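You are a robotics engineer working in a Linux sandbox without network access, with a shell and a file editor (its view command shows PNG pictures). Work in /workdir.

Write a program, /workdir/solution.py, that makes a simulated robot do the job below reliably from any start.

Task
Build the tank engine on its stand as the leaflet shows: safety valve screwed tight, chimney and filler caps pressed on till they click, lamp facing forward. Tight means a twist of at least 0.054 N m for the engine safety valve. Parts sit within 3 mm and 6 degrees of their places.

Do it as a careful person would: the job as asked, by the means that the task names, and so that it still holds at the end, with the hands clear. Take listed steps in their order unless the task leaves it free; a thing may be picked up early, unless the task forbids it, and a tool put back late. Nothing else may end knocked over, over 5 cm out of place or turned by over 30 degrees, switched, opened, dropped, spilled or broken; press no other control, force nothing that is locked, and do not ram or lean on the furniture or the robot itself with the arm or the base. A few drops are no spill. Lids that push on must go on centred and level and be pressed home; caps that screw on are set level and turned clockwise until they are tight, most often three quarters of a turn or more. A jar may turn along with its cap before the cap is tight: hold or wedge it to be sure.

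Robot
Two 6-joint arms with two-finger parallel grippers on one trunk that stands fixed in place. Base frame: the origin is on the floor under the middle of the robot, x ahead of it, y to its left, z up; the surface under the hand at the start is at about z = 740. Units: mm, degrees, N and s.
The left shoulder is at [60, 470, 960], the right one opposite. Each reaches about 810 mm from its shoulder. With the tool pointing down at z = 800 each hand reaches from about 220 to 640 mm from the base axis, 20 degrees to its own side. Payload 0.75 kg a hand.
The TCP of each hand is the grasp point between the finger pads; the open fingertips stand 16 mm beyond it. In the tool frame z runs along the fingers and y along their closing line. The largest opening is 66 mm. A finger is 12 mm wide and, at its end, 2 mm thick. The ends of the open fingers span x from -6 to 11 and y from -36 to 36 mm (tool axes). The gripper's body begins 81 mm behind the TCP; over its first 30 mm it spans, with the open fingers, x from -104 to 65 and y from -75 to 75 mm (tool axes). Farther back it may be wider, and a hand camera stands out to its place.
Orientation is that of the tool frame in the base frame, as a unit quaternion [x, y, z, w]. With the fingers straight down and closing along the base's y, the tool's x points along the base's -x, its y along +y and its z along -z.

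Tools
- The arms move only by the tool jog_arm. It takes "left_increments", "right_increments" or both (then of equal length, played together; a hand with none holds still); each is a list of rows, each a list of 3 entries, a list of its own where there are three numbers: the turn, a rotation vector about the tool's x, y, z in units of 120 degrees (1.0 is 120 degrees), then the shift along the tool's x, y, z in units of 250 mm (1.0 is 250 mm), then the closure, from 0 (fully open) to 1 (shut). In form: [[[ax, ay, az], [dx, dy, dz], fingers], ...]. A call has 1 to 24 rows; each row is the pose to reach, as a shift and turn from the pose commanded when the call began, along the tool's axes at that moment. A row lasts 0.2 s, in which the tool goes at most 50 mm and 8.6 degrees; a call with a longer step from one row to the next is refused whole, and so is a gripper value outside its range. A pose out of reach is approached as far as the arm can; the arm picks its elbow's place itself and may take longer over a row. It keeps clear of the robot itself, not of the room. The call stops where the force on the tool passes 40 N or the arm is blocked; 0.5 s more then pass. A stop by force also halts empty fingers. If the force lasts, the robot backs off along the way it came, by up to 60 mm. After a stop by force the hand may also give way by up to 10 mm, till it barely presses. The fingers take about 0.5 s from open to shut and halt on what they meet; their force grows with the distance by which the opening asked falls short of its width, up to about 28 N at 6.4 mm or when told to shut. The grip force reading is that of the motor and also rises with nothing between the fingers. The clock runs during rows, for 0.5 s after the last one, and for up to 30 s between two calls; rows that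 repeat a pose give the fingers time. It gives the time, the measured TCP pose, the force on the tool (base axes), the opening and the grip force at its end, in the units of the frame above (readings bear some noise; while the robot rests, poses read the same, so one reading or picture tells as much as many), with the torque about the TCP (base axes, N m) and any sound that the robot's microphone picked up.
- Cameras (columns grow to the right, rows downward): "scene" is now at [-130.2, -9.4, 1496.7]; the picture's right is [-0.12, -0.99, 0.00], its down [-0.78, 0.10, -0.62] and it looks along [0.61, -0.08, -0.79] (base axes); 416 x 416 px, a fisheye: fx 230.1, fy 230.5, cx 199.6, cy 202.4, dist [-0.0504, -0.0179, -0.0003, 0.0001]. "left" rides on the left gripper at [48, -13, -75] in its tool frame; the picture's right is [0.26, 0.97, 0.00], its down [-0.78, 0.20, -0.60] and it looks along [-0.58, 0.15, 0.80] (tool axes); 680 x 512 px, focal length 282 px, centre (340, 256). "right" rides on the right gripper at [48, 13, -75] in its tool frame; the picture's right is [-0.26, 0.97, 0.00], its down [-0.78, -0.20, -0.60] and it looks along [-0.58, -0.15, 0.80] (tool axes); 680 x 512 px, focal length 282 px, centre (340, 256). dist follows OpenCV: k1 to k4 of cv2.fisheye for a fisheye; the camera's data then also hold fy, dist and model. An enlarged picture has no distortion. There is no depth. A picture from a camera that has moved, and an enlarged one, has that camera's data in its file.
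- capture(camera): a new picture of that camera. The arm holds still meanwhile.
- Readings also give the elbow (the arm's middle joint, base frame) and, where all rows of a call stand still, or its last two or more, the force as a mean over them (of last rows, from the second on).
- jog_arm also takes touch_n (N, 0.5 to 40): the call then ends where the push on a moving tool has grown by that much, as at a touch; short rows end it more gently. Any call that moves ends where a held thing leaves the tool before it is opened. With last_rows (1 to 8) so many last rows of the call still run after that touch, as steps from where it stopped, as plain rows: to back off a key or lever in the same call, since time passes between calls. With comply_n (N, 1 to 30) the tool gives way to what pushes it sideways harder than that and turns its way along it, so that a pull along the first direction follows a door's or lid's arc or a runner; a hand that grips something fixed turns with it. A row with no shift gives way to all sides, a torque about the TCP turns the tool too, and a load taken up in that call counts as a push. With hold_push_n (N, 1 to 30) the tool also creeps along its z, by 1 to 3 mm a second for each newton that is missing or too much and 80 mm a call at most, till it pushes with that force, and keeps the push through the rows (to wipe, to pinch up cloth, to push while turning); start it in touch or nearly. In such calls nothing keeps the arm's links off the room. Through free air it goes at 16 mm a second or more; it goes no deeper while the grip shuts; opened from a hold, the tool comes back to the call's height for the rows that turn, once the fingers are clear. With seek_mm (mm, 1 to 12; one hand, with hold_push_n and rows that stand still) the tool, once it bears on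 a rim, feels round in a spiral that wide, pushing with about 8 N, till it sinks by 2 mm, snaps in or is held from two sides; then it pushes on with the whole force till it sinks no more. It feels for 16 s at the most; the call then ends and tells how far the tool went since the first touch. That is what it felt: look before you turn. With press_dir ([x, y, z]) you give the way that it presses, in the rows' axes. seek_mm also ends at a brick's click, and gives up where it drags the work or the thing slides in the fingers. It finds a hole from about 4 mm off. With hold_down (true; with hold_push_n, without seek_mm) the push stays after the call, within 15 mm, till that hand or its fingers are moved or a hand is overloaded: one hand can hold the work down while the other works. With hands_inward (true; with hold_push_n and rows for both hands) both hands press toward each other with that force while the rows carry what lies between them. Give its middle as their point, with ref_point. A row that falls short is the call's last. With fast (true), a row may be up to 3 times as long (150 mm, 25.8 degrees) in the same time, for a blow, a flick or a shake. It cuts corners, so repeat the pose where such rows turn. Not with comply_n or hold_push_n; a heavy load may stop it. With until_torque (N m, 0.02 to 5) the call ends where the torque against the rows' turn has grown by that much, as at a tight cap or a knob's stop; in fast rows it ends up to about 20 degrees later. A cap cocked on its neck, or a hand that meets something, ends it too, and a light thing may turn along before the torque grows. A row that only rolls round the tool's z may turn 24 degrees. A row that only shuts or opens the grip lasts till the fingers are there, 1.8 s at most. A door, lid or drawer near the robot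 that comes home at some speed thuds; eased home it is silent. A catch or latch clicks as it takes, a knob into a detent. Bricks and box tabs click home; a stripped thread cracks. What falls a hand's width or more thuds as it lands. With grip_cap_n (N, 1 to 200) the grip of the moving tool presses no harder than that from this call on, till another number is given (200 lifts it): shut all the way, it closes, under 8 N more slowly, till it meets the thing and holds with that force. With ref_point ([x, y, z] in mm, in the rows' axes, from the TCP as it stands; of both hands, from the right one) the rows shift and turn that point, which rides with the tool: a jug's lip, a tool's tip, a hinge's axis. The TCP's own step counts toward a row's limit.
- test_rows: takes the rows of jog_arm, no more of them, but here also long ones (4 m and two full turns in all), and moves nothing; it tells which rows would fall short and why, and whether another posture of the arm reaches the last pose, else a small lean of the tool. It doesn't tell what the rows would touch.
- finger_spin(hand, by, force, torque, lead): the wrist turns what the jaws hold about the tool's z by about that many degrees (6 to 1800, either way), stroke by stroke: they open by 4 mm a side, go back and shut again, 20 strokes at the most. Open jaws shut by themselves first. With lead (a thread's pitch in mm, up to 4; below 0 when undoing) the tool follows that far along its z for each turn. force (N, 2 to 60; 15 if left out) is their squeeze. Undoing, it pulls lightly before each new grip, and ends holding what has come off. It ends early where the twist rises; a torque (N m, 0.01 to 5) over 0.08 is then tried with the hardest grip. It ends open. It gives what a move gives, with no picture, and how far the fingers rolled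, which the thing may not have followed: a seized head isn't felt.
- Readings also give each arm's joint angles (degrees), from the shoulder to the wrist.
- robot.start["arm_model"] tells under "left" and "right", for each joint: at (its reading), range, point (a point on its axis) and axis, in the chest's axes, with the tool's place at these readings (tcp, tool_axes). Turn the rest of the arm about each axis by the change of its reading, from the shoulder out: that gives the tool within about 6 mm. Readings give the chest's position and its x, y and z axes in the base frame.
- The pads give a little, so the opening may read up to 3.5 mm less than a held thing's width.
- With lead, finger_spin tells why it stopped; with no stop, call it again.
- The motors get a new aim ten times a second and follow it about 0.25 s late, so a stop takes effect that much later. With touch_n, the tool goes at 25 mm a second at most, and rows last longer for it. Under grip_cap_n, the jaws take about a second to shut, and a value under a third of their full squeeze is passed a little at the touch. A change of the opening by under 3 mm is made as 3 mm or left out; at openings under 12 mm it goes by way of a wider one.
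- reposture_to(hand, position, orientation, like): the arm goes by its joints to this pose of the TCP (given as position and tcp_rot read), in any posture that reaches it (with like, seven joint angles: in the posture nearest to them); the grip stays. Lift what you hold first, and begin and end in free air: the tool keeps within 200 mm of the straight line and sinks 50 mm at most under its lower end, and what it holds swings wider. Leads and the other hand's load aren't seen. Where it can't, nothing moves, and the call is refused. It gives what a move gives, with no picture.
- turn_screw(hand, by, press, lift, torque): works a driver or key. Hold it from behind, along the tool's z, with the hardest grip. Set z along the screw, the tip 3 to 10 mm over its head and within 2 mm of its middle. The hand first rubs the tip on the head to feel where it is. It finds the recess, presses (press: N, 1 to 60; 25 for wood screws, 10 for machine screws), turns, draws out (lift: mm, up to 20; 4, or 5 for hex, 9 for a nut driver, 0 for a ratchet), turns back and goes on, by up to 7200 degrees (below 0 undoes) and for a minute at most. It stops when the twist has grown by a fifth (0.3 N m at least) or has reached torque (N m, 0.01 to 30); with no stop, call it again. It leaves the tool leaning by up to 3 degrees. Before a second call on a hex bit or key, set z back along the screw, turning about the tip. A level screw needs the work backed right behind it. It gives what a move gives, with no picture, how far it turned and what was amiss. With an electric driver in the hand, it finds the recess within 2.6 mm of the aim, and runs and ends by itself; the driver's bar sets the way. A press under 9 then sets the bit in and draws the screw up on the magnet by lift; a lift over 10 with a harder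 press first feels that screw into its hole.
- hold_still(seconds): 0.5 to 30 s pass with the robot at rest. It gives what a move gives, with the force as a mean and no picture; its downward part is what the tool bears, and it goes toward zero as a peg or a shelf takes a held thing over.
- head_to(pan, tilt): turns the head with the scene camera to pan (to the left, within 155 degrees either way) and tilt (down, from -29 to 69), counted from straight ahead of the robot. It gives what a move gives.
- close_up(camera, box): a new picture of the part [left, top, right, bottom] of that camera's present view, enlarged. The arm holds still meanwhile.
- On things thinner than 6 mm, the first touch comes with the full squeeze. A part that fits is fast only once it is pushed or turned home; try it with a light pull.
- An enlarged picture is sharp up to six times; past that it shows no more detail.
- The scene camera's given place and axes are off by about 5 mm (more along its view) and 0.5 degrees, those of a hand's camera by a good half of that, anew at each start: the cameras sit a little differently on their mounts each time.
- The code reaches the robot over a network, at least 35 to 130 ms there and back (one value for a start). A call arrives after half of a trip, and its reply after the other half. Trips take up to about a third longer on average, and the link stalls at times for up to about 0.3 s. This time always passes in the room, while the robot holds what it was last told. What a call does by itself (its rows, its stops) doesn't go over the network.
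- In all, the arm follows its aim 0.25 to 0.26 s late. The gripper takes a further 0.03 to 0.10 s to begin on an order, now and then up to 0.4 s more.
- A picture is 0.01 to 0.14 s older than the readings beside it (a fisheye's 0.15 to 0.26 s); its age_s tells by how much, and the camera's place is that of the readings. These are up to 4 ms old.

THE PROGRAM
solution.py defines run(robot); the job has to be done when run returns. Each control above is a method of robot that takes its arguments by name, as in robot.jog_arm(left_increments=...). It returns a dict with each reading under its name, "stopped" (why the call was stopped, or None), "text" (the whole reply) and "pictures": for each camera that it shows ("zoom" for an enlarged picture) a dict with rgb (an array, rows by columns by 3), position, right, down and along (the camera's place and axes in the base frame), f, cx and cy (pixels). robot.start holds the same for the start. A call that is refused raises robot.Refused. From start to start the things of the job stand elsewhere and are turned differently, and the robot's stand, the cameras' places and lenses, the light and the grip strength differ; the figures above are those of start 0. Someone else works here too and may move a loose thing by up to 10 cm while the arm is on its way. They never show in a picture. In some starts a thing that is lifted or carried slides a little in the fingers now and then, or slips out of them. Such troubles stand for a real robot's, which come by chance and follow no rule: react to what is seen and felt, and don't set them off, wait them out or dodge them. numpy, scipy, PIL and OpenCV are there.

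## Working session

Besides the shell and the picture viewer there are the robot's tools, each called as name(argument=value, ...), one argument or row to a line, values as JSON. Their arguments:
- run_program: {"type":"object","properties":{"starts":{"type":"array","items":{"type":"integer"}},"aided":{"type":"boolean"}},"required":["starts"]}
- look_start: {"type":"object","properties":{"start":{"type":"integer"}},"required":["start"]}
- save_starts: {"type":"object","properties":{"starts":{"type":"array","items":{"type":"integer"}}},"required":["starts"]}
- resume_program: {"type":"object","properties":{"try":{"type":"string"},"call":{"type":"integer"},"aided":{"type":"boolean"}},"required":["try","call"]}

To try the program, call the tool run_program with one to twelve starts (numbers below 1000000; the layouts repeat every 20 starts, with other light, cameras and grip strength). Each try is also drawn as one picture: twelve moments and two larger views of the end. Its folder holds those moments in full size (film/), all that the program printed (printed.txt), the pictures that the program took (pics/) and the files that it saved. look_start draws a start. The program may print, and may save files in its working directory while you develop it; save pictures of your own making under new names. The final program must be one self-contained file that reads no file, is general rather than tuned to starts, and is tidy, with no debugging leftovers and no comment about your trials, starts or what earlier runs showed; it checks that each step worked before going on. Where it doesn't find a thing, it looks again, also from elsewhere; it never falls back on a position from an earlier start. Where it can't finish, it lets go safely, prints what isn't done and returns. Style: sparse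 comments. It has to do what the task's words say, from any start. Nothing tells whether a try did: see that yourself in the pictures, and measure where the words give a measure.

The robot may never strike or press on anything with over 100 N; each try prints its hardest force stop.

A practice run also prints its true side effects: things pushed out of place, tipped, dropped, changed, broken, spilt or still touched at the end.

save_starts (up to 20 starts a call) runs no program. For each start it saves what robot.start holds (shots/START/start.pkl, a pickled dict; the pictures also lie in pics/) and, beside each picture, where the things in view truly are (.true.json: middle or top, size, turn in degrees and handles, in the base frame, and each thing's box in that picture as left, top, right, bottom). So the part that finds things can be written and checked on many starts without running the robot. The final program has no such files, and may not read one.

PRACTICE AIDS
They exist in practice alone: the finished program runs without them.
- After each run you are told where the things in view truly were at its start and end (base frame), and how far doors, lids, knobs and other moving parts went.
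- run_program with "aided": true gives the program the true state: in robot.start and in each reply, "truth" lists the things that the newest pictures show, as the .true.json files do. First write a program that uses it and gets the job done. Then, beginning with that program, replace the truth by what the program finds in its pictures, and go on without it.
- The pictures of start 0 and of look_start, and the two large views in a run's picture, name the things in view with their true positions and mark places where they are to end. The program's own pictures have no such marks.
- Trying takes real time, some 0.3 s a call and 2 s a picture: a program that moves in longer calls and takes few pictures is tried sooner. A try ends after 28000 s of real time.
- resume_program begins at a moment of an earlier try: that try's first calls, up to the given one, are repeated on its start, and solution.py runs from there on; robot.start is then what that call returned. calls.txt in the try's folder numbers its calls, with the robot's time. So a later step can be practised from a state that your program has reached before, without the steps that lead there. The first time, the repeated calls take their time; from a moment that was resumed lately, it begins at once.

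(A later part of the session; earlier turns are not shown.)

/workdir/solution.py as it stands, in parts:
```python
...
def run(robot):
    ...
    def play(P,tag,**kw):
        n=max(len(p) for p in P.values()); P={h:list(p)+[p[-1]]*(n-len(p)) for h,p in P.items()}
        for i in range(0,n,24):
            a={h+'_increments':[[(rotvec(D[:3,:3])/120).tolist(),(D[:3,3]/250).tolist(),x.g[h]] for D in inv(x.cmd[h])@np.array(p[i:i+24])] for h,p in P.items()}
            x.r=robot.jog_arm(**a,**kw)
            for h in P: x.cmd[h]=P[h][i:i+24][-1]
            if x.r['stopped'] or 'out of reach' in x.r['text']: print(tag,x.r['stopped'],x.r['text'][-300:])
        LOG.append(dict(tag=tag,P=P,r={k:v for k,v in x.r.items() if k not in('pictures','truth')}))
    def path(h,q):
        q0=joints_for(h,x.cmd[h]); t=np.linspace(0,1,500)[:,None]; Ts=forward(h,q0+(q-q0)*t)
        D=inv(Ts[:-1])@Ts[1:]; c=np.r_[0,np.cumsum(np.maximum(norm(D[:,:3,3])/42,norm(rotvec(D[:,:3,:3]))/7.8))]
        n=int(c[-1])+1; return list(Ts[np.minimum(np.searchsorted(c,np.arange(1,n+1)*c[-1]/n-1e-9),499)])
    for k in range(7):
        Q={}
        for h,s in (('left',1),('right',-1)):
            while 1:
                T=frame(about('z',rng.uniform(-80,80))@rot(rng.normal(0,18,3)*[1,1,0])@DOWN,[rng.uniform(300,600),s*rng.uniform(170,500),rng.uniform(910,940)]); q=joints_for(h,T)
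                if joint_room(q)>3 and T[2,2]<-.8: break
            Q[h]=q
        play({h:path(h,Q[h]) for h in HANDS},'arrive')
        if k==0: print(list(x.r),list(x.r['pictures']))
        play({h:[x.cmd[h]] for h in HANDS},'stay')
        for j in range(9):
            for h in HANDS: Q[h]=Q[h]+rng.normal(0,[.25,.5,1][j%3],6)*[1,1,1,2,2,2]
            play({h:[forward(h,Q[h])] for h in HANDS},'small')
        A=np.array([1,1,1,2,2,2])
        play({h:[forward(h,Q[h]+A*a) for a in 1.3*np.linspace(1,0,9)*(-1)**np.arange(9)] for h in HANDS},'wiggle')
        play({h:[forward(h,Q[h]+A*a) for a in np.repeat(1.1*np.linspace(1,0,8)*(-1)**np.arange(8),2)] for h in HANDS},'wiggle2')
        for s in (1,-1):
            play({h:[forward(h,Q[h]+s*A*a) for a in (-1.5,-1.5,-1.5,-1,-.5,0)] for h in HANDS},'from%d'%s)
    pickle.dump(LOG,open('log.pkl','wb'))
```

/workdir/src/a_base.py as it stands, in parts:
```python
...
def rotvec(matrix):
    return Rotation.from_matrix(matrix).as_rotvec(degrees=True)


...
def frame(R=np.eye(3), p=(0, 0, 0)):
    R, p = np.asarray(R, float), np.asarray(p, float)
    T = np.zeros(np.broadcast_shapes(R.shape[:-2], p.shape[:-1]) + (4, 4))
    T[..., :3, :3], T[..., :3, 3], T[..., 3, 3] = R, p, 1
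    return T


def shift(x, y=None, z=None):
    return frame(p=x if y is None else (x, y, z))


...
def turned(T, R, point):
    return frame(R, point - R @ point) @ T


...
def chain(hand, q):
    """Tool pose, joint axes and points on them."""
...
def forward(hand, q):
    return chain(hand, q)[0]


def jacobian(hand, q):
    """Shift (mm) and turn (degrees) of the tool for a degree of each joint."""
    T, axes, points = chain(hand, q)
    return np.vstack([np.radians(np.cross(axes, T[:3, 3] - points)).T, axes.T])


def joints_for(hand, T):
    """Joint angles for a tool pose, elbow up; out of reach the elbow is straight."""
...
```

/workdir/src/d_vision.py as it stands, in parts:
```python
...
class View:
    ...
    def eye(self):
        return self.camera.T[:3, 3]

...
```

run_program(
  starts=[0,1,2],
  aided=true,
)

```text
start 0: the program crashed; ended at 12 s after 12 calls; force stops 0; side effects: none; picture: runs/013_start0/film.png
truly, at the start (base frame, mm): wheelset middle [385.0, 136.0, 771.0], turned -90.0 degrees; wheelset middle [321.0, -2.0, 765.0], turned -65.0 degrees; engine chassis middle [400.0, -178.0, 770.0], turned -94.0 degrees; side tank middle [449.0, 44.0, 767.0], turned 57.0 degrees; side tank middle [485.0, 161.0, 767.0], turned 134.0 degrees; smokebox middle [623.0, -64.0, 784.0], turned 78.0 degrees; engine boiler middle [635.0, 210.0, 779.0], turned 43.0 degrees; gas tank middle [602.0, -607.0, 753.0], turned 178.0 degrees; engine cab middle [585.0, -380.0, 791.0], turned -94.0 degrees; coal bunker middle [429.0, -582.0, 749.0], turned 82.0 degrees; cab roof middle [331.0, -453.0, 761.0], turned 179.0 degrees; steam dome middle [532.0, -557.0, 762.0], turned -95.0 degrees; sand dome middle [368.0, -346.0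, 760.0], turned -92.0 degrees; head lamp middle [613.0, -113.0, 761.0], turned 154.0 degrees; footplate toolbox middle [398.0, -414.0, 758.0], turned -180.0 degrees; engine safety valve middle [665.0, 92.0, 748.0], turned -167.0 degrees
truly, at the end (base frame, mm): wheelset middle [385.0, 136.0, 771.0], turned -90.0 degrees; wheelset middle [321.0, -2.0, 765.0], turned -65.0 degrees; engine chassis middle [400.0, -178.0, 770.0], turned -94.0 degrees; side tank middle [449.0, 44.0, 767.0], turned 57.0 degrees; side tank middle [485.0, 161.0, 767.0], turned 134.0 degrees; smokebox middle [623.0, -64.0, 784.0], turned 78.0 degrees; engine boiler middle [635.0, 210.0, 779.0], turned 43.0 degrees; gas tank middle [602.0, -607.0, 753.0], turned 178.0 degrees; engine cab middle [585.0, -380.0, 791.0], turned -94.0 degrees; coal bunker middle [429.0, -582.0, 749.0], turned 82.0 degrees; cab roof middle [331.0, -453.0, 761.0], turned 179.0 degrees; steam dome middle [532.0, -557.0, 762.0], turned -95.0 degrees; head lamp middle [613.0, -113.0, 761.0], turned 154.0 degrees; footplate toolbox middle [398.0, -414.0, 758.0], turned -180.0 degrees; engine safety valve middle [665.0, 92.0, 748.0], turned -167.0 degrees; tank engine board middle [485.0, -180.0, 750.0], turned -90.0 degrees
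['stopped', 'text', 'time_s', 'left_position', 'left_tcp_rot', 'left_force', 'left_ft_torque', 'left_width', 'left_grip_force', 'left_joint angles', 'left_elbow', 'right_position', 'right_tcp_rot', 'right_force', 'right_ft_torque', 'right_width', 'right_grip_force', 'right_joint angles', 'right_elbow', "left joints allow a turn about the tool's z of", "right joints allow a turn about the tool's z of", 'chest position', 'chest axes', 'head pan, tilt', 'truth', 'pictures'] []
Traceback (most recent call last):
  File "solution.py", line 31, in run
    play({h:[forward(h,Q[h]+A*a) for a in 1.3*np.linspace(1,0,9)*(-1)**np.arange(9)] for h in HANDS},'wiggle')
    ~~~~^^^^^^^^^^^^^^^^^^^^^^^^^^^^^^^^^^^^^^^^^^^^^^^^^^^^^^^^^^^^^^^^^^^^^^^^^^^^^^^^^^^^^^^^^^^^^^^^^^^^^^
  File "solution.py", line 9, in play
    x.r=robot.jog_arm(**a,**kw)
        ~~~~~~~~~~~~~^^^^^^^^^^
Refused: row 2 steps farther than a row can; nothing moved

start 1: the program crashed; ended at 10 s after 12 calls; force stops 0; side effects: none; picture: runs/013_start1/film.png
truly, at the start (base frame, mm): wheelset middle [514.0, 319.0, 765.0], turned 177.0 degrees; wheelset middle [327.0, 317.0, 765.0], turned -139.0 degrees; engine chassis middle [400.0, -78.0, 770.0], turned -94.0 degrees; side tank middle [460.0, 195.0, 767.0], turned -90.0 degrees; side tank middle [387.0, 158.0, 767.0], turned -102.0 degrees; smokebox middle [678.0, 195.0, 775.0], turned 42.0 degrees; engine boiler middle [590.0, 220.0, 782.0], turned -94.0 degrees; gas tank middle [563.0, -382.0, 773.0], turned -79.0 degrees; engine cab middle [774.0, -395.0, 782.0], turned -29.0 degrees; coal bunker middle [373.0, -277.0, 767.0], turned 178.0 degrees; cab roof middle [388.0, -466.0, 760.0], turned 56.0 degrees; steam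 dome middle [513.0, -330.0, 762.0], turned 101.0 degrees; sand dome middle [477.0, -417.0, 760.0], turned 172.0 degrees; footplate toolbox middle [376.0, -362.0, 758.0], turned -162.0 degrees; engine safety valve middle [654.0, 124.0, 748.0], turned 3.0 degrees; engine chimney middle [626.0, -334.0, 759.0], turned 116.0 degrees
truly, at the end (base frame, mm): wheelset middle [514.0, 319.0, 765.0], turned 177.0 degrees; wheelset middle [327.0, 317.0, 765.0], turned -139.0 degrees; engine chassis middle [400.0, -78.0, 770.0], turned -94.0 degrees; side tank middle [460.0, 195.0, 767.0], turned -90.0 degrees; side tank middle [387.0, 158.0, 767.0], turned -102.0 degrees; smokebox middle [678.0, 195.0, 775.0], turned 42.0 degrees; engine boiler middle [590.0, 220.0, 782.0], turned -94.0 degrees; gas tank middle [563.0, -382.0, 773.0], turned -79.0 degrees; engine cab middle [774.0, -395.0, 782.0], turned -29.0 degrees; coal bunker middle [373.0, -277.0, 767.0], turned 178.0 degrees; cab roof middle [388.0, -466.0, 760.0], turned 56.0 degrees; sand dome middle [477.0, -417.0, 760.0], turned 172.0 degrees; footplate toolbox middle [376.0, -362.0, 758.0], turned -162.0 degrees; engine safety valve middle [654.0, 124.0, 748.0], turned 3.0 degrees; engine chimney middle [626.0, -334.0, 759.0], turned 116.0 degrees; filler cap middle [606.0, -297.0, 755.0], turned 80.0 degrees
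['stopped', 'text', 'time_s', 'left_position', 'left_tcp_rot', 'left_force', 'left_ft_torque', 'left_width', 'left_grip_force', 'left_joint angles', 'left_elbow', 'right_position', 'right_tcp_rot', 'right_force', 'right_ft_torque', 'right_width', 'right_grip_force', 'right_joint angles', 'right_elbow', "left joints allow a turn about the tool's z of", "right joints allow a turn about the tool's z of", 'chest position', 'chest axes', 'head pan, tilt', 'truth', 'pictures'] []
Traceback (most recent call last):
  File "solution.py", line 31, in run
    play({h:[forward(h,Q[h]+A*a) for a in 1.3*np.linspace(1,0,9)*(-1)**np.arange(9)] for h in HANDS},'wiggle')
    ~~~~^^^^^^^^^^^^^^^^^^^^^^^^^^^^^^^^^^^^^^^^^^^^^^^^^^^^^^^^^^^^^^^^^^^^^^^^^^^^^^^^^^^^^^^^^^^^^^^^^^^^^^
  File "solution.py", line 9, in play
    x.r=robot.jog_arm(**a,**kw)
        ~~~~~~~~~~~~~^^^^^^^^^^
Refused: row 2 steps farther than a row can; nothing moved

start 2: the program crashed; ended at 11 s after 12 calls; force stops 0; side effects: none; picture: runs/013_start2/film.png
truly, at the start (base frame, mm): wheelset middle [397.0, 268.0, 770.0], turned 169.0 degrees; wheelset middle [325.0, 411.0, 765.0], turned -165.0 degrees; engine chassis middle [400.0, 22.0, 770.0], turned -94.0 degrees; side tank middle [516.0, 233.0, 767.0], turned -134.0 degrees; side tank middle [451.0, 408.0, 765.0], turned 21.0 degrees; smokebox middle [608.0, 254.0, 784.0], turned 56.0 degrees; engine boiler middle [623.0, 389.0, 779.0], turned 22.0 degrees; gas tank middle [685.0, -333.0, 753.0], turned -92.0 degrees; engine cab middle [574.0, -173.0, 791.0], turned -79.0 degrees; coal bunker middle [386.0, -376.0, 764.0], turned 147.0 degrees; cab roof middle [347.0, -259.0, 761.0], turned 97.0 degrees; steam dome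 middle [463.0, -375.0, 757.0], turned -23.0 degrees; sand dome middle [528.0, -358.0, 760.0], turned 160.0 degrees; head lamp middle [650.0, -141.0, 752.0], turned 139.0 degrees; footplate toolbox middle [495.0, -306.0, 758.0], turned -167.0 degrees; engine safety valve middle [653.0, 316.0, 748.0], turned 177.0 degrees
truly, at the end (base frame, mm): wheelset middle [397.0, 268.0, 770.0], turned 169.0 degrees; wheelset middle [325.0, 411.0, 765.0], turned -165.0 degrees; engine chassis middle [400.0, 22.0, 770.0], turned -94.0 degrees; side tank middle [516.0, 233.0, 767.0], turned -134.0 degrees; side tank middle [451.0, 408.0, 765.0], turned 21.0 degrees; smokebox middle [608.0, 254.0, 784.0], turned 56.0 degrees; engine boiler middle [623.0, 389.0, 779.0], turned 22.0 degrees; gas tank middle [685.0, -333.0, 753.0], turned -92.0 degrees; engine cab middle [574.0, -173.0, 791.0], turned -79.0 degrees; coal bunker middle [386.0, -376.0, 764.0], turned 147.0 degrees; cab roof middle [347.0, -259.0, 761.0], turned 97.0 degrees; steam dome middle [463.0, -375.0, 757.0], turned -23.0 degrees; sand dome middle [528.0, -358.0, 760.0], turned 160.0 degrees; footplate toolbox middle [495.0, -306.0, 758.0], turned -167.0 degrees; engine safety valve middle [653.0, 316.0, 748.0], turned 177.0 degrees; engine chimney middle [670.0, -274.0, 750.0], turned -77.0 degrees
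['stopped', 'text', 'time_s', 'left_position', 'left_tcp_rot', 'left_force', 'left_ft_torque', 'left_width', 'left_grip_force', 'left_joint angles', 'left_elbow', 'right_position', 'right_tcp_rot', 'right_force', 'right_ft_torque', 'right_width', 'right_grip_force', 'right_joint angles', 'right_elbow', "left joints allow a turn about the tool's z of", "right joints allow a turn about the tool's z of", 'chest position', 'chest axes', 'head pan, tilt', 'truth', 'pictures'] []
Traceback (most recent call last):
  File "solution.py", line 31, in run
    play({h:[forward(h,Q[h]+A*a) for a in 1.3*np.linspace(1,0,9)*(-1)**np.arange(9)] for h in HANDS},'wiggle')
    ~~~~^^^^^^^^^^^^^^^^^^^^^^^^^^^^^^^^^^^^^^^^^^^^^^^^^^^^^^^^^^^^^^^^^^^^^^^^^^^^^^^^^^^^^^^^^^^^^^^^^^^^^^
  File "solution.py", line 9, in play
    x.r=robot.jog_arm(**a,**kw)
        ~~~~~~~~~~~~~^^^^^^^^^^
Refused: row 2 steps farther than a row can; nothing moved
```

```bash
cd /workdir && sed -i 's/A=np.array(\[1,1,1,2,2,2\])/A=np.array([1,1,-1,1,1,-1])/; s/for k in range(7)/for k in range(12)/' solution.py && sed -i 's/if k==0: print.*/pass/' solution.py
```

```text
(no output)
```

run_program(
  starts=[0,1],
  aided=true,
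)

```text
start 0: the program crashed; ended at 159 s after 110 calls; force stops 0; side effects: none; picture: runs/014_start0/film.png
truly, at the start (base frame, mm): wheelset middle [385.0, 136.0, 771.0], turned -90.0 degrees; wheelset middle [321.0, -2.0, 765.0], turned -65.0 degrees; engine chassis middle [400.0, -178.0, 770.0], turned -94.0 degrees; side tank middle [449.0, 44.0, 767.0], turned 57.0 degrees; side tank middle [485.0, 161.0, 767.0], turned 134.0 degrees; smokebox middle [623.0, -64.0, 784.0], turned 78.0 degrees; engine boiler middle [635.0, 210.0, 779.0], turned 43.0 degrees; gas tank middle [602.0, -607.0, 753.0], turned 178.0 degrees; engine cab middle [585.0, -380.0, 791.0], turned -94.0 degrees; coal bunker middle [429.0, -582.0, 749.0], turned 82.0 degrees; cab roof middle [331.0, -453.0, 761.0], turned 179.0 degrees; steam dome middle [532.0, -557.0, 762.0], turned -95.0 degrees; sand dome middle [368.0, -346.0, 760.0], turned -92.0 degrees; head lamp middle [613.0, -113.0, 761.0], turned 154.0 degrees; footplate toolbox middle [398.0, -414.0, 758.0], turned -180.0 degrees; engine safety valve middle [665.0, 92.0, 748.0], turned -167.0 degrees
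truly, at the end (base frame, mm): wheelset middle [385.0, 136.0, 771.0], turned -90.0 degrees; wheelset middle [321.0, -2.0, 765.0], turned -65.0 degrees; engine chassis middle [400.0, -178.0, 770.0], turned -94.0 degrees; side tank middle [449.0, 44.0, 767.0], turned 57.0 degrees; side tank middle [485.0, 161.0, 767.0], turned 134.0 degrees; smokebox middle [623.0, -64.0, 784.0], turned 78.0 degrees; engine boiler middle [635.0, 210.0, 779.0], turned 43.0 degrees; gas tank middle [602.0, -607.0, 753.0], turned 178.0 degrees; engine cab middle [585.0, -380.0, 791.0], turned -94.0 degrees; coal bunker middle [429.0, -582.0, 749.0], turned 82.0 degrees; cab roof middle [331.0, -453.0, 761.0], turned 179.0 degrees; sand dome middle [368.0, -346.0, 760.0], turned -92.0 degrees; head lamp middle [613.0, -113.0, 761.0], turned 154.0 degrees; footplate toolbox middle [398.0, -414.0, 758.0], turned -180.0 degrees; engine safety valve middle [665.0, 92.0, 748.0], turned -167.0 degrees; tank engine board middle [485.0, -180.0, 750.0], turned -90.0 degrees
Traceback (most recent call last):
  File "solution.py", line 29, in run
    play({h:[forward(h,Q[h])] for h in HANDS},'small')
    ~~~~^^^^^^^^^^^^^^^^^^^^^^^^^^^^^^^^^^^^^^^^^^^^^^
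  File "solution.py", line 9, in play
    x.r=robot.jog_arm(**a,**kw)
        ~~~~~~~~~~~~~^^^^^^^^^^
Refused: row 1 steps farther than a row can; nothing moved

start 1: the program crashed; ended at 64 s after 50 calls; force stops 0; side effects: none; picture: runs/014_start1/film.png
truly, at the start (base frame, mm): wheelset middle [514.0, 319.0, 765.0], turned 177.0 degrees; wheelset middle [327.0, 317.0, 765.0], turned -139.0 degrees; engine chassis middle [400.0, -78.0, 770.0], turned -94.0 degrees; side tank middle [460.0, 195.0, 767.0], turned -90.0 degrees; side tank middle [387.0, 158.0, 767.0], turned -102.0 degrees; smokebox middle [678.0, 195.0, 775.0], turned 42.0 degrees; engine boiler middle [590.0, 220.0, 782.0], turned -94.0 degrees; gas tank middle [563.0, -382.0, 773.0], turned -79.0 degrees; engine cab middle [774.0, -395.0, 782.0], turned -29.0 degrees; coal bunker middle [373.0, -277.0, 767.0], turned 178.0 degrees; cab roof middle [388.0, -466.0, 760.0], turned 56.0 degrees; steam dome middle [513.0, -330.0, 762.0], turned 101.0 degrees; sand dome middle [477.0, -417.0, 760.0], turned 172.0 degrees; footplate toolbox middle [376.0, -362.0, 758.0], turned -162.0 degrees; engine safety valve middle [654.0, 124.0, 748.0], turned 3.0 degrees; engine chimney middle [626.0, -334.0, 759.0], turned 116.0 degrees
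truly, at the end (base frame, mm): wheelset middle [514.0, 319.0, 765.0], turned 177.0 degrees; wheelset middle [327.0, 317.0, 765.0], turned -139.0 degrees; engine chassis middle [400.0, -78.0, 770.0], turned -94.0 degrees; side tank middle [460.0, 195.0, 767.0], turned -90.0 degrees; side tank middle [387.0, 158.0, 767.0], turned -102.0 degrees; smokebox middle [678.0, 195.0, 775.0], turned 42.0 degrees; engine boiler middle [590.0, 220.0, 782.0], turned -94.0 degrees; engine cab middle [774.0, -395.0, 782.0], turned -29.0 degrees; coal bunker middle [373.0, -277.0, 767.0], turned 178.0 degrees; cab roof middle [388.0, -466.0, 760.0], turned 56.0 degrees; steam dome middle [513.0, -330.0, 762.0], turned 101.0 degrees; sand dome middle [477.0, -417.0, 760.0], turned 172.0 degrees; head lamp middle [588.0, -247.0, 761.0], turned 178.0 degrees; footplate toolbox middle [376.0, -362.0, 758.0], turned -162.0 degrees; engine safety valve middle [654.0, 124.0, 748.0], turned 3.0 degrees; engine chimney middle [626.0, -334.0, 759.0], turned 116.0 degrees
Traceback (most recent call last):
  File "solution.py", line 29, in run
    play({h:[forward(h,Q[h])] for h in HANDS},'small')
    ~~~~^^^^^^^^^^^^^^^^^^^^^^^^^^^^^^^^^^^^^^^^^^^^^^
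  File "solution.py", line 9, in play
    x.r=robot.jog_arm(**a,**kw)
        ~~~~~~~~~~~~~^^^^^^^^^^
Refused: row 1 steps farther than a row can; nothing moved
```

```bash
cd /workdir && cat > /tmp/t.py <<'E'
import sys; sys.path.insert(0,'/workdir/dev')
from dv import *
def readq(r,h):
    q=np.array(r[h+'_joint angles'])[[0,1,3,4,5,6]]*MIRROR[h]; J=jacobian(h,q)[:3]; e=r[h+'_position']-forward(h,q)[:3,3]
    return q+J.T@np.linalg.solve(J@J.T+np.eye(3),e)
for s in (0,1):
  L=pickle.load(open(f'runs/014_start{s}/log.pkl','rb'))
  for h in HANDS:
    E={}
    for l in L: E.setdefault(l['tag'],[]).append(readq(l['r'],h)-joints_for(h,l['P'][h][-1]))
    print(s,h)
    for k,e in E.items(): print('  %8s'%k,np.mean(e,0),np.std(e,0))
h='right'
for l in L[:32]:
    qc=joints_for(h,l['P'][h][-1]); print(l['tag'],qc,readq(l['r'],h)-qc,l['r'][h+'_force'])
E
python3 /tmp/t.py
```

```text
Traceback (most recent call last):
  File "/tmp/t.py", line 7, in <module>
    L=pickle.load(open(f'runs/014_start{s}/log.pkl','rb'))
                  ~~~~^^^^^^^^^^^^^^^^^^^^^^^^^^^^^^^^^^^
FileNotFoundError: [Errno 2] No such file or directory: 'runs/014_start0/log.pkl'
```

```bash
cd /workdir && python3 - <<'E'
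s=open('solution.py').read()
s=s.replace("play({h:[forward(h,Q[h])] for h in HANDS},'small')","play({h:path(h,Q[h]) for h in HANDS},'small')")
s=s.replace("    pickle.dump(LOG,open('log.pkl','wb'))","        pickle.dump(LOG,open('log.pkl','wb'))\n    robot.head_to(pan=150,tilt=-20)")
s=s.replace("range(12)","range(10)")
open('solution.py','w').write(s)
E
```

```text
(no output)
```

run_program(
  starts=[0,1],
  aided=true,
)

```text
start 0: the program ran to its end; ended at 222 s after 151 calls; force stops 0; side effects: none; picture: runs/015_start0/film.png
truly, at the start (base frame, mm): wheelset middle [385.0, 136.0, 771.0], turned -90.0 degrees; wheelset middle [321.0, -2.0, 765.0], turned -65.0 degrees; engine chassis middle [400.0, -178.0, 770.0], turned -94.0 degrees; side tank middle [449.0, 44.0, 767.0], turned 57.0 degrees; side tank middle [485.0, 161.0, 767.0], turned 134.0 degrees; smokebox middle [623.0, -64.0, 784.0], turned 78.0 degrees; engine boiler middle [635.0, 210.0, 779.0], turned 43.0 degrees; gas tank middle [602.0, -607.0, 753.0], turned 178.0 degrees; engine cab middle [585.0, -380.0, 791.0], turned -94.0 degrees; coal bunker middle [429.0, -582.0, 749.0], turned 82.0 degrees; cab roof middle [331.0, -453.0, 761.0], turned 179.0 degrees; steam dome middle [532.0, -557.0, 762.0], turned -95.0 degrees; sand dome middle [368.0, -346.0, 760.0], turned -92.0 degrees; head lamp middle [613.0, -113.0, 761.0], turned 154.0 degrees; footplate toolbox middle [398.0, -414.0, 758.0], turned -180.0 degrees; engine safety valve middle [665.0, 92.0, 748.0], turned -167.0 degrees
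truly, at the end (base frame, mm): wheelset middle [385.0, 136.0, 771.0], turned -90.0 degrees; wheelset middle [321.0, -2.0, 765.0], turned -65.0 degrees; engine chassis middle [400.0, -178.0, 770.0], turned -94.0 degrees; side tank middle [449.0, 44.0, 767.0], turned 57.0 degrees; side tank middle [485.0, 161.0, 767.0], turned 134.0 degrees; smokebox middle [623.0, -64.0, 784.0], turned 78.0 degrees; engine boiler middle [635.0, 210.0, 779.0], turned 43.0 degrees; gas tank middle [602.0, -607.0, 753.0], turned 178.0 degrees; engine cab middle [585.0, -380.0, 791.0], turned -94.0 degrees; coal bunker middle [429.0, -582.0, 749.0], turned 82.0 degrees; cab roof middle [331.0, -453.0, 761.0], turned 179.0 degrees; steam dome middle [532.0, -557.0, 762.0], turned -95.0 degrees; sand dome middle [368.0, -346.0, 760.0], turned -92.0 degrees; head lamp middle [613.0, -113.0, 761.0], turned 154.0 degrees; footplate toolbox middle [398.0, -414.0, 758.0], turned -180.0 degrees; engine safety valve middle [665.0, 92.0, 748.0], turned -167.0 degrees

start 1: the program ran to its end; ended at 204 s after 151 calls; force stops 0; side effects: none; picture: runs/015_start1/film.png
truly, at the start (base frame, mm): wheelset middle [514.0, 319.0, 765.0], turned 177.0 degrees; wheelset middle [327.0, 317.0, 765.0], turned -139.0 degrees; engine chassis middle [400.0, -78.0, 770.0], turned -94.0 degrees; side tank middle [460.0, 195.0, 767.0], turned -90.0 degrees; side tank middle [387.0, 158.0, 767.0], turned -102.0 degrees; smokebox middle [678.0, 195.0, 775.0], turned 42.0 degrees; engine boiler middle [590.0, 220.0, 782.0], turned -94.0 degrees; gas tank middle [563.0, -382.0, 773.0], turned -79.0 degrees; engine cab middle [774.0, -395.0, 782.0], turned -29.0 degrees;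 coal bunker middle [373.0, -277.0, 767.0], turned 178.0 degrees; cab roof middle [388.0, -466.0, 760.0], turned 56.0 degrees; steam dome middle [513.0, -330.0, 762.0], turned 101.0 degrees; sand dome middle [477.0, -417.0, 760.0], turned 172.0 degrees; footplate toolbox middle [376.0, -362.0, 758.0], turned -162.0 degrees; engine safety valve middle [654.0, 124.0, 748.0], turned 3.0 degrees; engine chimney middle [626.0, -334.0, 759.0], turned 116.0 degrees
truly, at the end (base frame, mm): wheelset middle [514.0, 319.0, 765.0], turned 177.0 degrees; wheelset middle [327.0, 317.0, 765.0], turned -139.0 degrees; engine chassis middle [400.0, -78.0, 770.0], turned -94.0 degrees; side tank middle [460.0, 195.0, 767.0], turned -90.0 degrees; side tank middle [387.0, 158.0, 767.0], turned -102.0 degrees; smokebox middle [678.0, 195.0, 775.0], turned 42.0 degrees; engine boiler middle [590.0, 220.0, 782.0], turned -94.0 degrees; gas tank middle [563.0, -382.0, 773.0], turned -79.0 degrees; engine cab middle [774.0, -395.0, 782.0], turned -29.0 degrees; coal bunker middle [373.0, -277.0, 767.0], turned 178.0 degrees; cab roof middle [388.0, -466.0, 760.0], turned 56.0 degrees; steam dome middle [513.0, -330.0, 762.0], turned 101.0 degrees; sand dome middle [477.0, -417.0, 760.0], turned 172.0 degrees; head lamp middle [588.0, -247.0, 761.0], turned 178.0 degrees; footplate toolbox middle [376.0, -362.0, 758.0], turned -162.0 degrees; engine safety valve middle [654.0, 124.0, 748.0], turned 3.0 degrees
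```

```bash
cd /workdir && sed -i 's/014_/015_/' /tmp/t.py && python3 /tmp/t.py
```

```text
0 left
    arrive [ 0.2   0.13  0.16 -0.84 -0.06  0.61] [0.12 1.   0.37 0.44 0.29 0.37]
      stay [ 0.2   0.13  0.17 -0.81 -0.07  0.59] [0.1  0.97 0.33 0.35 0.27 0.31]
     small [ 0.21  0.06  0.19 -0.83 -0.02  0.7 ] [0.19 0.87 0.31 0.44 0.38 0.38]
    wiggle [ 0.3   0.17  0.2  -0.79  0.03  0.7 ] [0.2  0.49 0.15 0.42 0.26 0.38]
   wiggle2 [ 0.26  0.14  0.28 -0.82 -0.07  0.68] [0.15 0.35 0.16 0.39 0.28 0.23]
     from1 [ 0.1  -0.36  0.59 -1.09 -0.3   0.99] [0.14 0.27 0.16 0.42 0.37 0.33]
    from-1 [ 0.41  0.66 -0.24 -0.69  0.28  0.45] [0.12 0.27 0.17 0.39 0.28 0.29]
0 right
    arrive [ 0.02  0.52 -0.21  0.16  0.19 -0.21] [0.14 1.04 0.46 0.37 0.41 0.44]
      stay [ 0.01  0.52 -0.18  0.19  0.21 -0.25] [0.13 1.01 0.41 0.33 0.34 0.38]
     small [-0.03  0.58 -0.02  0.2   0.22 -0.21] [0.22 0.76 0.44 0.4  0.37 0.36]
    wiggle [-0.04  0.51 -0.12  0.25  0.12 -0.19] [0.12 0.41 0.19 0.37 0.15 0.3 ]
   wiggle2 [-0.06  0.45 -0.09  0.26  0.23 -0.2 ] [0.08 0.27 0.19 0.34 0.21 0.16]
     from1 [-0.3  -0.07  0.53  0.13 -0.15 -0.04] [0.16 0.4  0.14 0.37 0.19 0.3 ]
    from-1 [ 0.11  0.83 -0.54  0.52  0.38 -0.5 ] [0.12 0.19 0.29 0.37 0.25 0.26]
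1 left
    arrive [ 0.19  0.35  0.05 -0.85 -0.01  0.61] [0.14 1.   0.51 0.49 0.33 0.5 ]
      stay [ 0.22  0.34  0.05 -0.86 -0.    0.64] [0.11 0.97 0.47 0.43 0.32 0.45]
     small [ 0.23  0.51  0.1  -0.87 -0.03  0.52] [0.22 0.76 0.36 0.46 0.32 0.48]
    wiggle [ 0.18  0.59  0.09 -0.82 -0.05  0.54] [0.12 0.4  0.12 0.32 0.17 0.26]
   wiggle2 [ 0.27  0.42  0.22 -0.88 -0.07  0.55] [0.18 0.33 0.16 0.4  0.12 0.41]
     from1 [ 0.08 -0.11  0.64 -1.04 -0.22  0.87] [0.1  0.3  0.16 0.33 0.22 0.3 ]
    from-1 [ 0.32  0.77 -0.43 -0.59  0.25  0.25] [0.15 0.16 0.16 0.35 0.24 0.37]
1 right
    arrive [-0.04  0.46  0.07 -0.04 -0.03 -0.07] [0.22 1.12 0.57 0.31 0.38 0.35]
      stay [-0.04  0.42  0.11  0.03 -0.01 -0.05] [0.18 1.02 0.35 0.34 0.25 0.28]
     small [-0.06  0.35  0.    0.06  0.09 -0.13] [0.22 0.84 0.32 0.37 0.29 0.4 ]
    wiggle [-0.08  0.56 -0.    0.02  0.09 -0.07] [0.11 0.57 0.2  0.31 0.14 0.29]
   wiggle2 [-0.1   0.61 -0.07  0.04  0.14 -0.11] [0.12 0.4  0.16 0.26 0.14 0.23]
     from1 [-0.3   0.1   0.44 -0.07 -0.2   0.04] [0.11 0.4  0.13 0.31 0.15 0.24]
    from-1 [ 0.11  0.96 -0.45  0.23  0.38 -0.41] [0.2  0.19 0.16 0.35 0.18 0.3 ]
arrive [14.54 27.05 82.92 -0.81 97.83 40.49] [ 0.12 -0.44  0.18  0.19 -0.13 -0.39] [-8.2, -2.9, -0.4]
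stay [14.54 27.05 82.92 -0.81 97.83 40.49] [ 0.1  -0.44  0.17  0.18 -0.14 -0.39] [-7.3, -1.8, -1.3]
small [14.53 27.07 82.7  -1.11 98.34 40.29] [-0.03 -0.45  0.32  0.41 -0.34 -0.19] [-7.9, -1.6, -1.5]
small [14.11 26.89 82.79 -1.72 97.85 39.57] [ 0.16 -0.27  0.09  0.31 -0.08  0.03] [0.8, 0.4, 1.7]
small [ 14.71  25.66  81.12  -3.04 100.07  37.89] [-0.37  0.98  0.45  0.41 -0.31  0.31] [-2.8, -1.5, -3.4]
small [ 15.    25.52  81.05  -2.73 100.73  37.01] [-0.19  1.06  0.37  0.03 -0.3   0.29] [-2.6, -0.1, -4.4]
small [ 14.34  26.04  81.65  -1.61 100.27  38.  ] [ 0.25  0.61 -0.31 -0.09  0.16 -0.1 ] [-1.0, 0.0, -1.0]
small [13.68 25.29 80.9  -1.23 99.54 39.28] [ 0.23  1.3   0.15 -0.07  0.42 -0.38] [-1.0, 0.1, -3.1]
small [13.53 25.06 80.89 -0.81 98.84 38.8 ] [0.1  1.54 0.12 0.02 0.07 0.1 ] [2.6, 0.6, -2.5]
small [13.22 23.36 80.78 -0.26 96.74 39.07] [ 0.18  1.7   0.14 -0.14  0.44 -0.17] [1.6, -0.1, -3.4]
small [14.33 23.22 80.62 -2.05 96.65 37.12] [-0.24  1.79  0.14  0.24  0.22  0.28] [0.8, -0.5, -4.2]
wiggle [14.33 23.22 80.62 -2.05 96.65 37.12] [-0.04  1.38 -0.05  0.14 -0.07 -0.02] [7.9, 2.4, -0.6]
wiggle2 [14.33 23.22 80.62 -2.05 96.65 37.12] [-0.23  0.85 -0.04  0.34  0.16 -0.12] [4.5, 1.9, 0.8]
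from1 [14.33 23.22 80.62 -2.05 96.65 37.12] [-0.43  0.09  0.26  0.05 -0.07 -0.12] [-6.4, -1.9, -3.7]
from-1 [14.33 23.22 80.62 -2.05 96.65 37.12] [ 0.1   1.17 -0.59  0.26  0.48 -0.32] [7.6, 2.8, 0.8]
arrive [  7.87  29.55  73.96  10.54  73.66 -57.18] [ 0.24 -0.56  0.41 -0.33  0.32  0.38] [-8.3, -0.7, -0.5]
stay [  7.87  29.55  73.96  10.54  73.66 -57.18] [ 0.23 -0.53  0.36 -0.34  0.25  0.28] [-7.4, -0.8, -0.2]
small [  8.49  29.51  73.84  11.23  73.38 -56.95] [-0.12 -0.33  0.08 -0.24  0.54  0.15] [-6.8, -0.6, 0.3]
small [  7.67  29.67  73.86  11.59  73.25 -59.02] [ 0.09 -0.42 -0.    0.09  0.29  0.32] [-3.8, -0.6, 1.5]
small [  6.02  31.    73.66   8.51  74.59 -60.51] [ 0.17 -0.54  0.14  0.39 -0.12  0.01] [-7.0, 0.6, 0.5]
small [  5.81  30.97  73.53   9.44  74.78 -61.01] [ 0.21 -0.4   0.19 -0.04 -0.1   0.21] [-9.3, -1.4, -1.0]
small [  5.89  30.52  73.65   9.92  74.51 -59.89] [ 0.02  0.05  0.06 -0.22  0.17 -0.21] [-5.8, -1.1, -0.1]
small [  7.15  31.84  74.76   6.56  75.47 -57.99] [-0.29 -0.61 -0.49  0.52 -0.2  -0.21] [1.1, -0.7, 2.5]
small [  6.86  32.05  74.9    6.4   74.84 -57.93] [ 0.02 -0.32 -0.38  0.49  0.46 -0.27] [-2.3, 0.0, 2.2]
small [  7.2   32.23  74.64   7.21  75.16 -60.03] [-0.17 -0.29 -0.1  -0.1   0.25  0.33] [-8.8, -1.7, -0.2]
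small [  7.08  34.68  74.29  10.19  75.08 -59.18] [-0.03 -0.82  0.19 -0.2   0.03 -0.32] [-2.2, -0.3, 2.6]
wiggle [  7.08  34.68  74.29  10.19  75.08 -59.18] [ 0.04  0.14 -0.3   0.02  0.21  0.08] [2.3, -0.5, 1.7]
wiggle2 [  7.08  34.68  74.29  10.19  75.08 -59.18] [ 0.04  0.6  -0.23 -0.08  0.21 -0.02] [2.4, 0.0, 0.4]
from1 [  7.08  34.68  74.29  10.19  75.08 -59.18] [-0.18  0.51  0.21 -0.19 -0.12  0.38] [-6.2, -0.5, -2.6]
from-1 [  7.08  34.68  74.29  10.19  75.08 -59.18] [ 0.12  1.07 -0.52  0.31  0.38 -0.42] [6.1, 1.9, 0.3]
arrive [  5.35  16.33  97.7   28.99  63.11 -60.88] [-0.01  1.68 -0.4  -0.18  0.38  0.18] [9.1, 1.6, -1.1]
stay [  5.35  16.33  97.7   28.99  63.11 -60.88] [-0.01  1.66 -0.39 -0.18  0.4   0.18] [8.5, 1.0, -0.9]
```

```bash
cd /workdir && cat > dev/fric.py <<'E'
import sys; sys.path.insert(0,'/workdir/dev')
from dv import *
from scipy.optimize import least_squares
def rp(r,h): return frame(Rotation.from_quat(r[h+'_tcp_rot']).as_matrix(),r[h+'_position'])
def grav(h,q):
    T,ax,pt=chain(h,q); com=[(pt[1]+pt[2])/2,(pt[2]+pt[3])/2,pt[3]+T[:3,2]*80]; m=[1.2,1.0,1.0]; first=[1,2,5]
    return np.array([sum(m[k]*np.cross(ax[j],com[k]-pt[j])[2]*-9.81e-3 for k in range(3) if j<=first[k]) for j in range(6)])
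if __name__=='__main__':
 for s in (0,1):
  L=pickle.load(open(f'runs/015_start{s}/log.pkl','rb'))
  for h in HANDS:
    Q=np.array([joints_for(h,rp(l['r'],h)) for l in L]); C=[joints_for(h,np.array(l['P'][h])) for l in L]; G=np.array([grav(h,q) for q in Q])
    tags=np.array([l['tag'] for l in L])[1:]
    print(s,h)
    for j in range(6):
        def pred(p):
            out=[]
            for i in range(1,len(L)):
                x=Q[i-1,j]; g=G[i,j]; mid=p[0]+p[1]*g; f=p[2]+p[3]*abs(g)
                for c in C[i][:,j]: x=min(max(x,c+mid-f),c+mid+f)
                out.append(x-Q[i,j])
            return np.array(out)
        m=np.isin(tags,['arrive','small','from1','from-1'])
        R=least_squares(lambda p:np.r_[pred(p)[m],p[[0,1,3]]*.3],[0,0,.3,0.01],loss='soft_l1',f_scale=.1); e=pred(R.x)
        print('  q%d'%(j+1),R.x.round(3),'G %.1f..%.1f'%(G[:,j].min(),G[:,j].max()),' '.join('%s %.2f'%(t,e[tags==t].std()) for t in ('arrive','stay','small','from1','wiggle')))
E
python3 dev/fric.py
```

```text
0 left
  q1 [0.24 0.   0.15 0.  ] G 0.0..0.0 arrive 0.14 stay 0.04 small 0.14 from1 0.14 wiggle 0.18
  q2 [-0.46  0.09  0.61  0.07] G 4.9..8.4 arrive 0.19 stay 0.13 small 0.13 from1 0.19 wiggle 0.47
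  q3 [ 0.02  0.05 -0.52  0.23] G 3.7..4.3 arrive 0.16 stay 0.06 small 0.14 from1 0.15 wiggle 0.17
  q4 [-0.8   0.48  0.16  0.39] G -0.4..0.3 arrive 0.31 stay 0.17 small 0.34 from1 0.37 wiggle 0.40
  q5 [-0.06  0.04  0.4  -0.39] G -0.3..0.2 arrive 0.34 stay 0.14 small 0.23 from1 0.38 wiggle 0.25
  q6 [0.65 0.   0.29 0.  ] G -0.0..0.0 arrive 0.26 stay 0.15 small 0.29 from1 0.35 wiggle 0.32
0 right
  q1 [-0.04  0.    0.19  0.  ] G 0.0..0.0 arrive 0.10 stay 0.05 small 0.12 from1 0.16 wiggle 0.12
  q2 [-0.46  0.11  0.66  0.05] G 4.0..10.5 arrive 0.13 stay 0.10 small 0.13 from1 0.14 wiggle 0.45
  q3 [ 0.25 -0.08  0.05  0.11] G 3.3..4.6 arrive 0.20 stay 0.14 small 0.19 from1 0.16 wiggle 0.19
  q4 [0.21 0.06 0.17 0.98] G -0.3..0.3 arrive 0.41 stay 0.11 small 0.26 from1 0.42 wiggle 0.36
  q5 [0.18 0.14 0.28 0.23] G -0.4..0.3 arrive 0.23 stay 0.11 small 0.22 from1 0.17 wiggle 0.10
  q6 [-0.13  0.    0.29  0.  ] G -0.0..0.0 arrive 0.24 stay 0.19 small 0.24 from1 0.29 wiggle 0.33
1 left
  q1 [0.17 0.   0.16 0.  ] G 0.0..0.0 arrive 0.18 stay 0.05 small 0.15 from1 0.10 wiggle 0.12
  q2 [-0.16  0.06  0.57  0.06] G 3.0..10.4 arrive 0.10 stay 0.04 small 0.09 from1 0.15 wiggle 0.38
  q3 [ 0.91 -0.19 -0.46  0.23] G 3.7..4.5 arrive 0.21 stay 0.15 small 0.14 from1 0.16 wiggle 0.12
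  q4 [-0.8   0.24  0.48 -0.48] G -0.4..0.2 arrive 0.43 stay 0.16 small 0.35 from1 0.33 wiggle 0.32
  q5 [-0.07  0.05  0.3  -0.14] G -0.4..0.2 arrive 0.32 stay 0.17 small 0.21 from1 0.24 wiggle 0.17
  q6 [0.41 0.   0.3  0.  ] G -0.0..0.0 arrive 0.44 stay 0.26 small 0.39 from1 0.26 wiggle 0.26
1 right
  q1 [-0.07 -0.    0.21  0.  ] G 0.0..0.0 arrive 0.11 stay 0.11 small 0.12 from1 0.12 wiggle 0.13
  q2 [-0.28  0.11  0.49  0.08] G 2.0..10.3 arrive 0.27 stay 0.12 small 0.10 from1 0.13 wiggle 0.52
  q3 [ 0.12 -0.03 -0.19  0.16] G 3.6..4.3 arrive 0.28 stay 0.13 small 0.14 from1 0.16 wiggle 0.22
  q4 [ 0.04 -0.7   0.25 -0.01] G -0.3..0.4 arrive 0.21 stay 0.23 small 0.27 from1 0.30 wiggle 0.31
  q5 [ 0.08  0.32  0.32 -0.22] G -0.4..0.1 arrive 0.17 stay 0.09 small 0.17 from1 0.14 wiggle 0.12
  q6 [-0.07  0.    0.29 -0.  ] G -0.0..0.0 arrive 0.22 stay 0.21 small 0.30 from1 0.32 wiggle 0.31
```

```bash
cd /workdir && cat > /tmp/t.py <<'E'
import sys; sys.path.insert(0,'/workdir/dev')
from fric import *
for s in (0,1):
  L=pickle.load(open(f'runs/015_start{s}/log.pkl','rb')); S=pickle.load(open(f'shots/{s}/start.pkl','rb'))
  for h in HANDS:
    T0=rp(S,h); Q=np.array([joints_for(h,rp(l['r'],h)) for l in L]); G=np.array([grav(h,q) for q in Q]); tags=np.array([l['tag'] for l in L])[1:]
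    P=np.concatenate([np.array(l['P'][h]) for l in L]); cut=np.cumsum([len(l['P'][h]) for l in L])[:-1]
    def pred(p):
        E=shift(p[:3])@turned(np.eye(4),rot(p[3:6]),T0[:3,3]); C=np.split(joints_for(h,E@P),cut); out=[]
        for i in range(1,len(L)):
            x=Q[i-1]; g=G[i]; mid=p[6:12]*g+p[24:30]; f=p[12:18]+p[18:24]*abs(g)
            for c in C[i]: x=np.clip(x,c+mid-f,c+mid+f)
            out.append(x-Q[i])
        return np.array(out)
    m=np.isin(tags,['arrive','small','from1','from-1'])
    R=least_squares(lambda p:np.r_[pred(p)[m].ravel(),p[:3]*.01,p[6:12]*.3,p[18:24]*1,p[24:]*10],np.r_[np.zeros(12),np.ones(6)*.3,np.zeros(12)],loss='soft_l1',f_scale=.15); e=pred(R.x); p=R.x
    print(s,h,'start cmd',T0[:3,3]+p[:3],rotvec(rot(p[3:6])@T0[:3,:3]@DOWN),'read',T0[:3,3])
    print('  sag',p[6:12].round(3),'f',p[12:18],p[18:24]); print('  ',*['%s %s'%(t,e[tags==t].std(0)) for t in ('arrive','stay','small')])
E
python3 /tmp/t.py; python3 - <<'E'
import pickle
for s in range(0,20,3):
    S=pickle.load(open(f'/workdir/shots/{s}/start.pkl','rb')); print([S[h+k] for h in('left','right') for k in('_position','_tcp_rot')])
E
```

```text
0 left start cmd [352.97  20.99 996.13] [-0.6  -0.34 -0.18] read [353.3  21.1 983.6]
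  sag [0.   0.16 0.07 0.47 0.31 0.  ] f [ 0.15  0.57 -0.01  0.19  0.33  0.27] [-0.    0.06  0.1   0.06 -0.08  0.  ]
   arrive [0.11 0.08 0.16 0.11 0.25 0.26] stay [0.05 0.04 0.06 0.12 0.09 0.2 ] small [0.1  0.1  0.14 0.16 0.18 0.2 ]
0 right start cmd [ 466.28 -325.67  995.95] [ 0.21 -0.62  0.13] read [ 465.4 -326.1  987.6]
  sag [ 0.    0.14  0.09  0.41  0.1  -0.  ] f [0.2  0.71 0.33 0.18 0.27 0.25] [ 0.    0.05  0.05  0.06  0.12 -0.  ]
   arrive [0.1  0.13 0.18 0.14 0.23 0.16] stay [0.06 0.09 0.14 0.11 0.09 0.12] small [0.1  0.12 0.16 0.15 0.2  0.2 ]
1 left start cmd [349.25  56.05 970.81] [-0.52 -0.22 -0.27] read [348.6  56.9 959.5]
  sag [-0.    0.15  0.1   0.66  0.33 -0.  ] f [ 0.14  0.55 -0.37  0.16  0.25  0.23] [ 0.    0.07  0.21  0.13 -0.05 -0.  ]
   arrive [0.07 0.15 0.19 0.15 0.21 0.14] stay [0.04 0.08 0.13 0.09 0.15 0.07] small [0.08 0.08 0.14 0.15 0.18 0.2 ]
1 right start cmd [ 399.1  -351.29 1026.36] [ 0.21 -0.36  0.11] read [ 398.7 -351.  1020.8]
  sag [-0.    0.15  0.08  0.49  0.23  0.  ] f [0.21 0.68 0.26 0.23 0.3  0.28] [-0.    0.06  0.04 -0.03 -0.13 -0.  ]
   arrive [0.14 0.22 0.32 0.14 0.14 0.25] stay [0.07 0.07 0.1  0.13 0.08 0.12] small [0.09 0.1  0.12 0.14 0.15 0.18]
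[[353.3, 21.1, 983.6], [0.001, 1.0, 0.005, -0.004], [465.4, -326.1, 987.6], [-0.001, 1.0, -0.002, -0.004]]
[[360.1, 213.0, 1004.5], [0.0, 1.0, 0.004, -0.005], [328.3, -132.2, 1033.6], [0.0, 1.0, -0.004, -0.004]]
[[319.5, 152.0, 1065.8], [0.001, 1.0, 0.004, -0.004], [380.7, -172.3, 995.3], [-0.002, 1.0, -0.005, -0.004]]
[[280.8, 73.2, 1083.4], [0.0, 1.0, 0.006, -0.004], [371.0, -192.8, 1011.2], [-0.001, 1.0, -0.003, -0.004]]
[[339.7, 99.4, 1000.0], [0.001, 1.0, 0.006, -0.004], [303.9, -182.0, 1077.5], [-0.001, 1.0, -0.003, -0.003]]
[[266.8, 115.0, 1085.3], [-0.001, 1.0, 0.005, -0.003], [325.0, -140.4, 1030.6], [-0.001, 1.0, -0.004, -0.004]]
[[344.6, 82.0, 1030.2], [0.0, 1.0, 0.005, -0.003], [332.3, -254.6, 1088.3], [-0.001, 1.0, -0.003, -0.004]]
```

```bash
cd /workdir && cat > /tmp/t.py <<'E'
import sys; sys.path.insert(0,'/workdir/dev')
from fric import *
for s in (0,1):
  L=pickle.load(open(f'runs/015_start{s}/log.pkl','rb'))
  for h in HANDS:
    Q=np.array([joints_for(h,rp(l['r'],h)) for l in L]); C=np.array([joints_for(h,l['P'][h][-1]) for l in L])
    tau=np.array([jacobian(h,q).T@np.r_[np.array(l['r'].get(h+'_mean force',l['r'][h+'_force']))*180/np.pi/1000,l['r'][h+'_ft_torque']] for q,l in zip(Q,L)])
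    e=(Q-C).reshape(10,-1,6); t=tau.reshape(10,-1,6); e0=e-e.mean(1,keepdims=True); t0=t-t.mean(1,keepdims=True)
    k=(e0*t0).sum((0,1))/(e0**2).sum((0,1)); k2=(t0*t0).sum((0,1))/(e0*t0).sum((0,1))
    print(s,h,'Nm/rad',k*57.3,k2*57.3,'res',(t0-k*e0).std((0,1)),'tau mean',t.mean((0,1)),'sd',t0.std((0,1)))
    if s==0 and h=='right':
        print(np.c_[e.mean(1)-t.mean(1)/k,np.array([grav(h,q) for q in Q]).reshape(10,-1,6).mean(1)[:,1:5]])
E
python3 /tmp/t.py; python3 -c "
import pickle,json
S=pickle.load(open('/workdir/shots/0/start.pkl','rb')); print(json.dumps(S['arm_model']['right'])[:1500])"
```

```text
0 left Nm/rad [ 29.58  15.25 192.46   7.75 -16.56   1.13] [  622.89   154.41   306.84   208.25 -1451.29    27.12] res [0.34 0.5  0.83 0.16 0.78 0.03] tau mean [-0.08  0.24  0.14  0.01 -0.03  0.  ] sd [0.35 0.53 1.36 0.16 0.78 0.03]
0 right Nm/rad [ 15.24  -7.18 191.76  13.76 -11.41   1.8 ] [  678.37  -810.6    298.32   193.41 -3555.59    21.85] res [0.34 0.69 0.99 0.18 0.98 0.03] tau mean [-0.04  0.46  0.11  0.01 -0.08 -0.  ] sd [0.34 0.69 1.65 0.18 0.98 0.03]
[[-0.27  1.07 -0.07  0.15  0.61 -0.36  8.11  3.84  0.06 -0.27]
 [-0.82  2.83 -0.65 -0.11  3.52 -0.42 10.35  4.05 -0.15 -0.31]
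 [-1.33  1.1   0.39 -0.22 -6.45  0.17  9.42  4.21  0.06 -0.1 ]
 [-0.4   9.73  0.14  0.3  -0.78  0.09  9.15  4.49  0.06  0.25]
 [ 0.38  1.12  0.14  0.05 -4.92 -0.3   4.88  3.37 -0.13 -0.31]
 [ 0.41  2.41  0.15  0.74 -1.66 -0.54  4.05  3.9  -0.23  0.01]
 [ 1.7   4.66 -0.51 -0.08  6.94  0.1  10.23  4.43  0.21  0.06]
 [ 0.59  6.08  0.07  0.24 -3.88  0.13  7.61  3.87 -0.2  -0.26]
 [-0.09  4.78 -0.32 -0.08  5.83 -0.33  9.21  4.32 -0.05 -0.01]
 [ 0.81  8.3   0.05  0.85 -1.89 -0.13  6.91  3.88 -0.34 -0.03]]
1 left Nm/rad [ -8.06   3.22 222.18  19.44   7.57   1.76] [-3570.25  1559.63   318.97   177.77  7812.37    18.87] res [0.4  0.78 0.98 0.2  1.11 0.02] tau mean [ 0.01  0.34 -0.13 -0.03 -0.26 -0.  ] sd [0.4  0.78 1.78 0.22 1.11 0.03]
1 right Nm/rad [ 27.87  14.57 206.66   9.89 -24.2    1.76] [  432.24   208.61   306.8    228.41 -1308.04    21.  ] res [0.34 0.59 0.79 0.19 0.81 0.03] tau mean [ 0.04  0.22  0.1   0.01 -0.05 -0.  ] sd [0.35 0.61 1.39 0.19 0.82 0.03]
{"at": [19.56, 15.19, 0.0, 83.75, -0.04, 81.66, 19.41], "range": [[-175.0, 175.0], [-104.0, 70.0], [0.0, 0.0], [2.0, 178.0], [-175.0, 175.0], [-105.0, 126.0], [-175.0, 175.0]], "point": [[60.0, -470.0, -48.1], [60.0, -470.0, 0.0], [60.0, -470.0, 0.0], [188.2, -424.5, 273.9], [374.4, -358.3, 242.9], [467.5, -325.2, 227.3], [466.5, -325.7, 122.6]], "axis": [[0.0, 0.0, 1.0], [-0.3348, 0.9423, 0.0], [0.0, 0.0, 0.0], [-0.3348, 0.9423, 0.0], [0.9309, 0.3307, -0.1553], [-0.3349, 0.9423, -0.0007], [-0.0095, -0.0042, -0.9999]], "slides": [false, false, false, false, false, false, false], "tcp": [465.6, -326.1, 27.6], "tool_axes": [[-1.0, -0.0018, 0.0087], [-0.0019, 1.0, -0.0041], [-0.0087, -0.0042, -1.0]]}
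```

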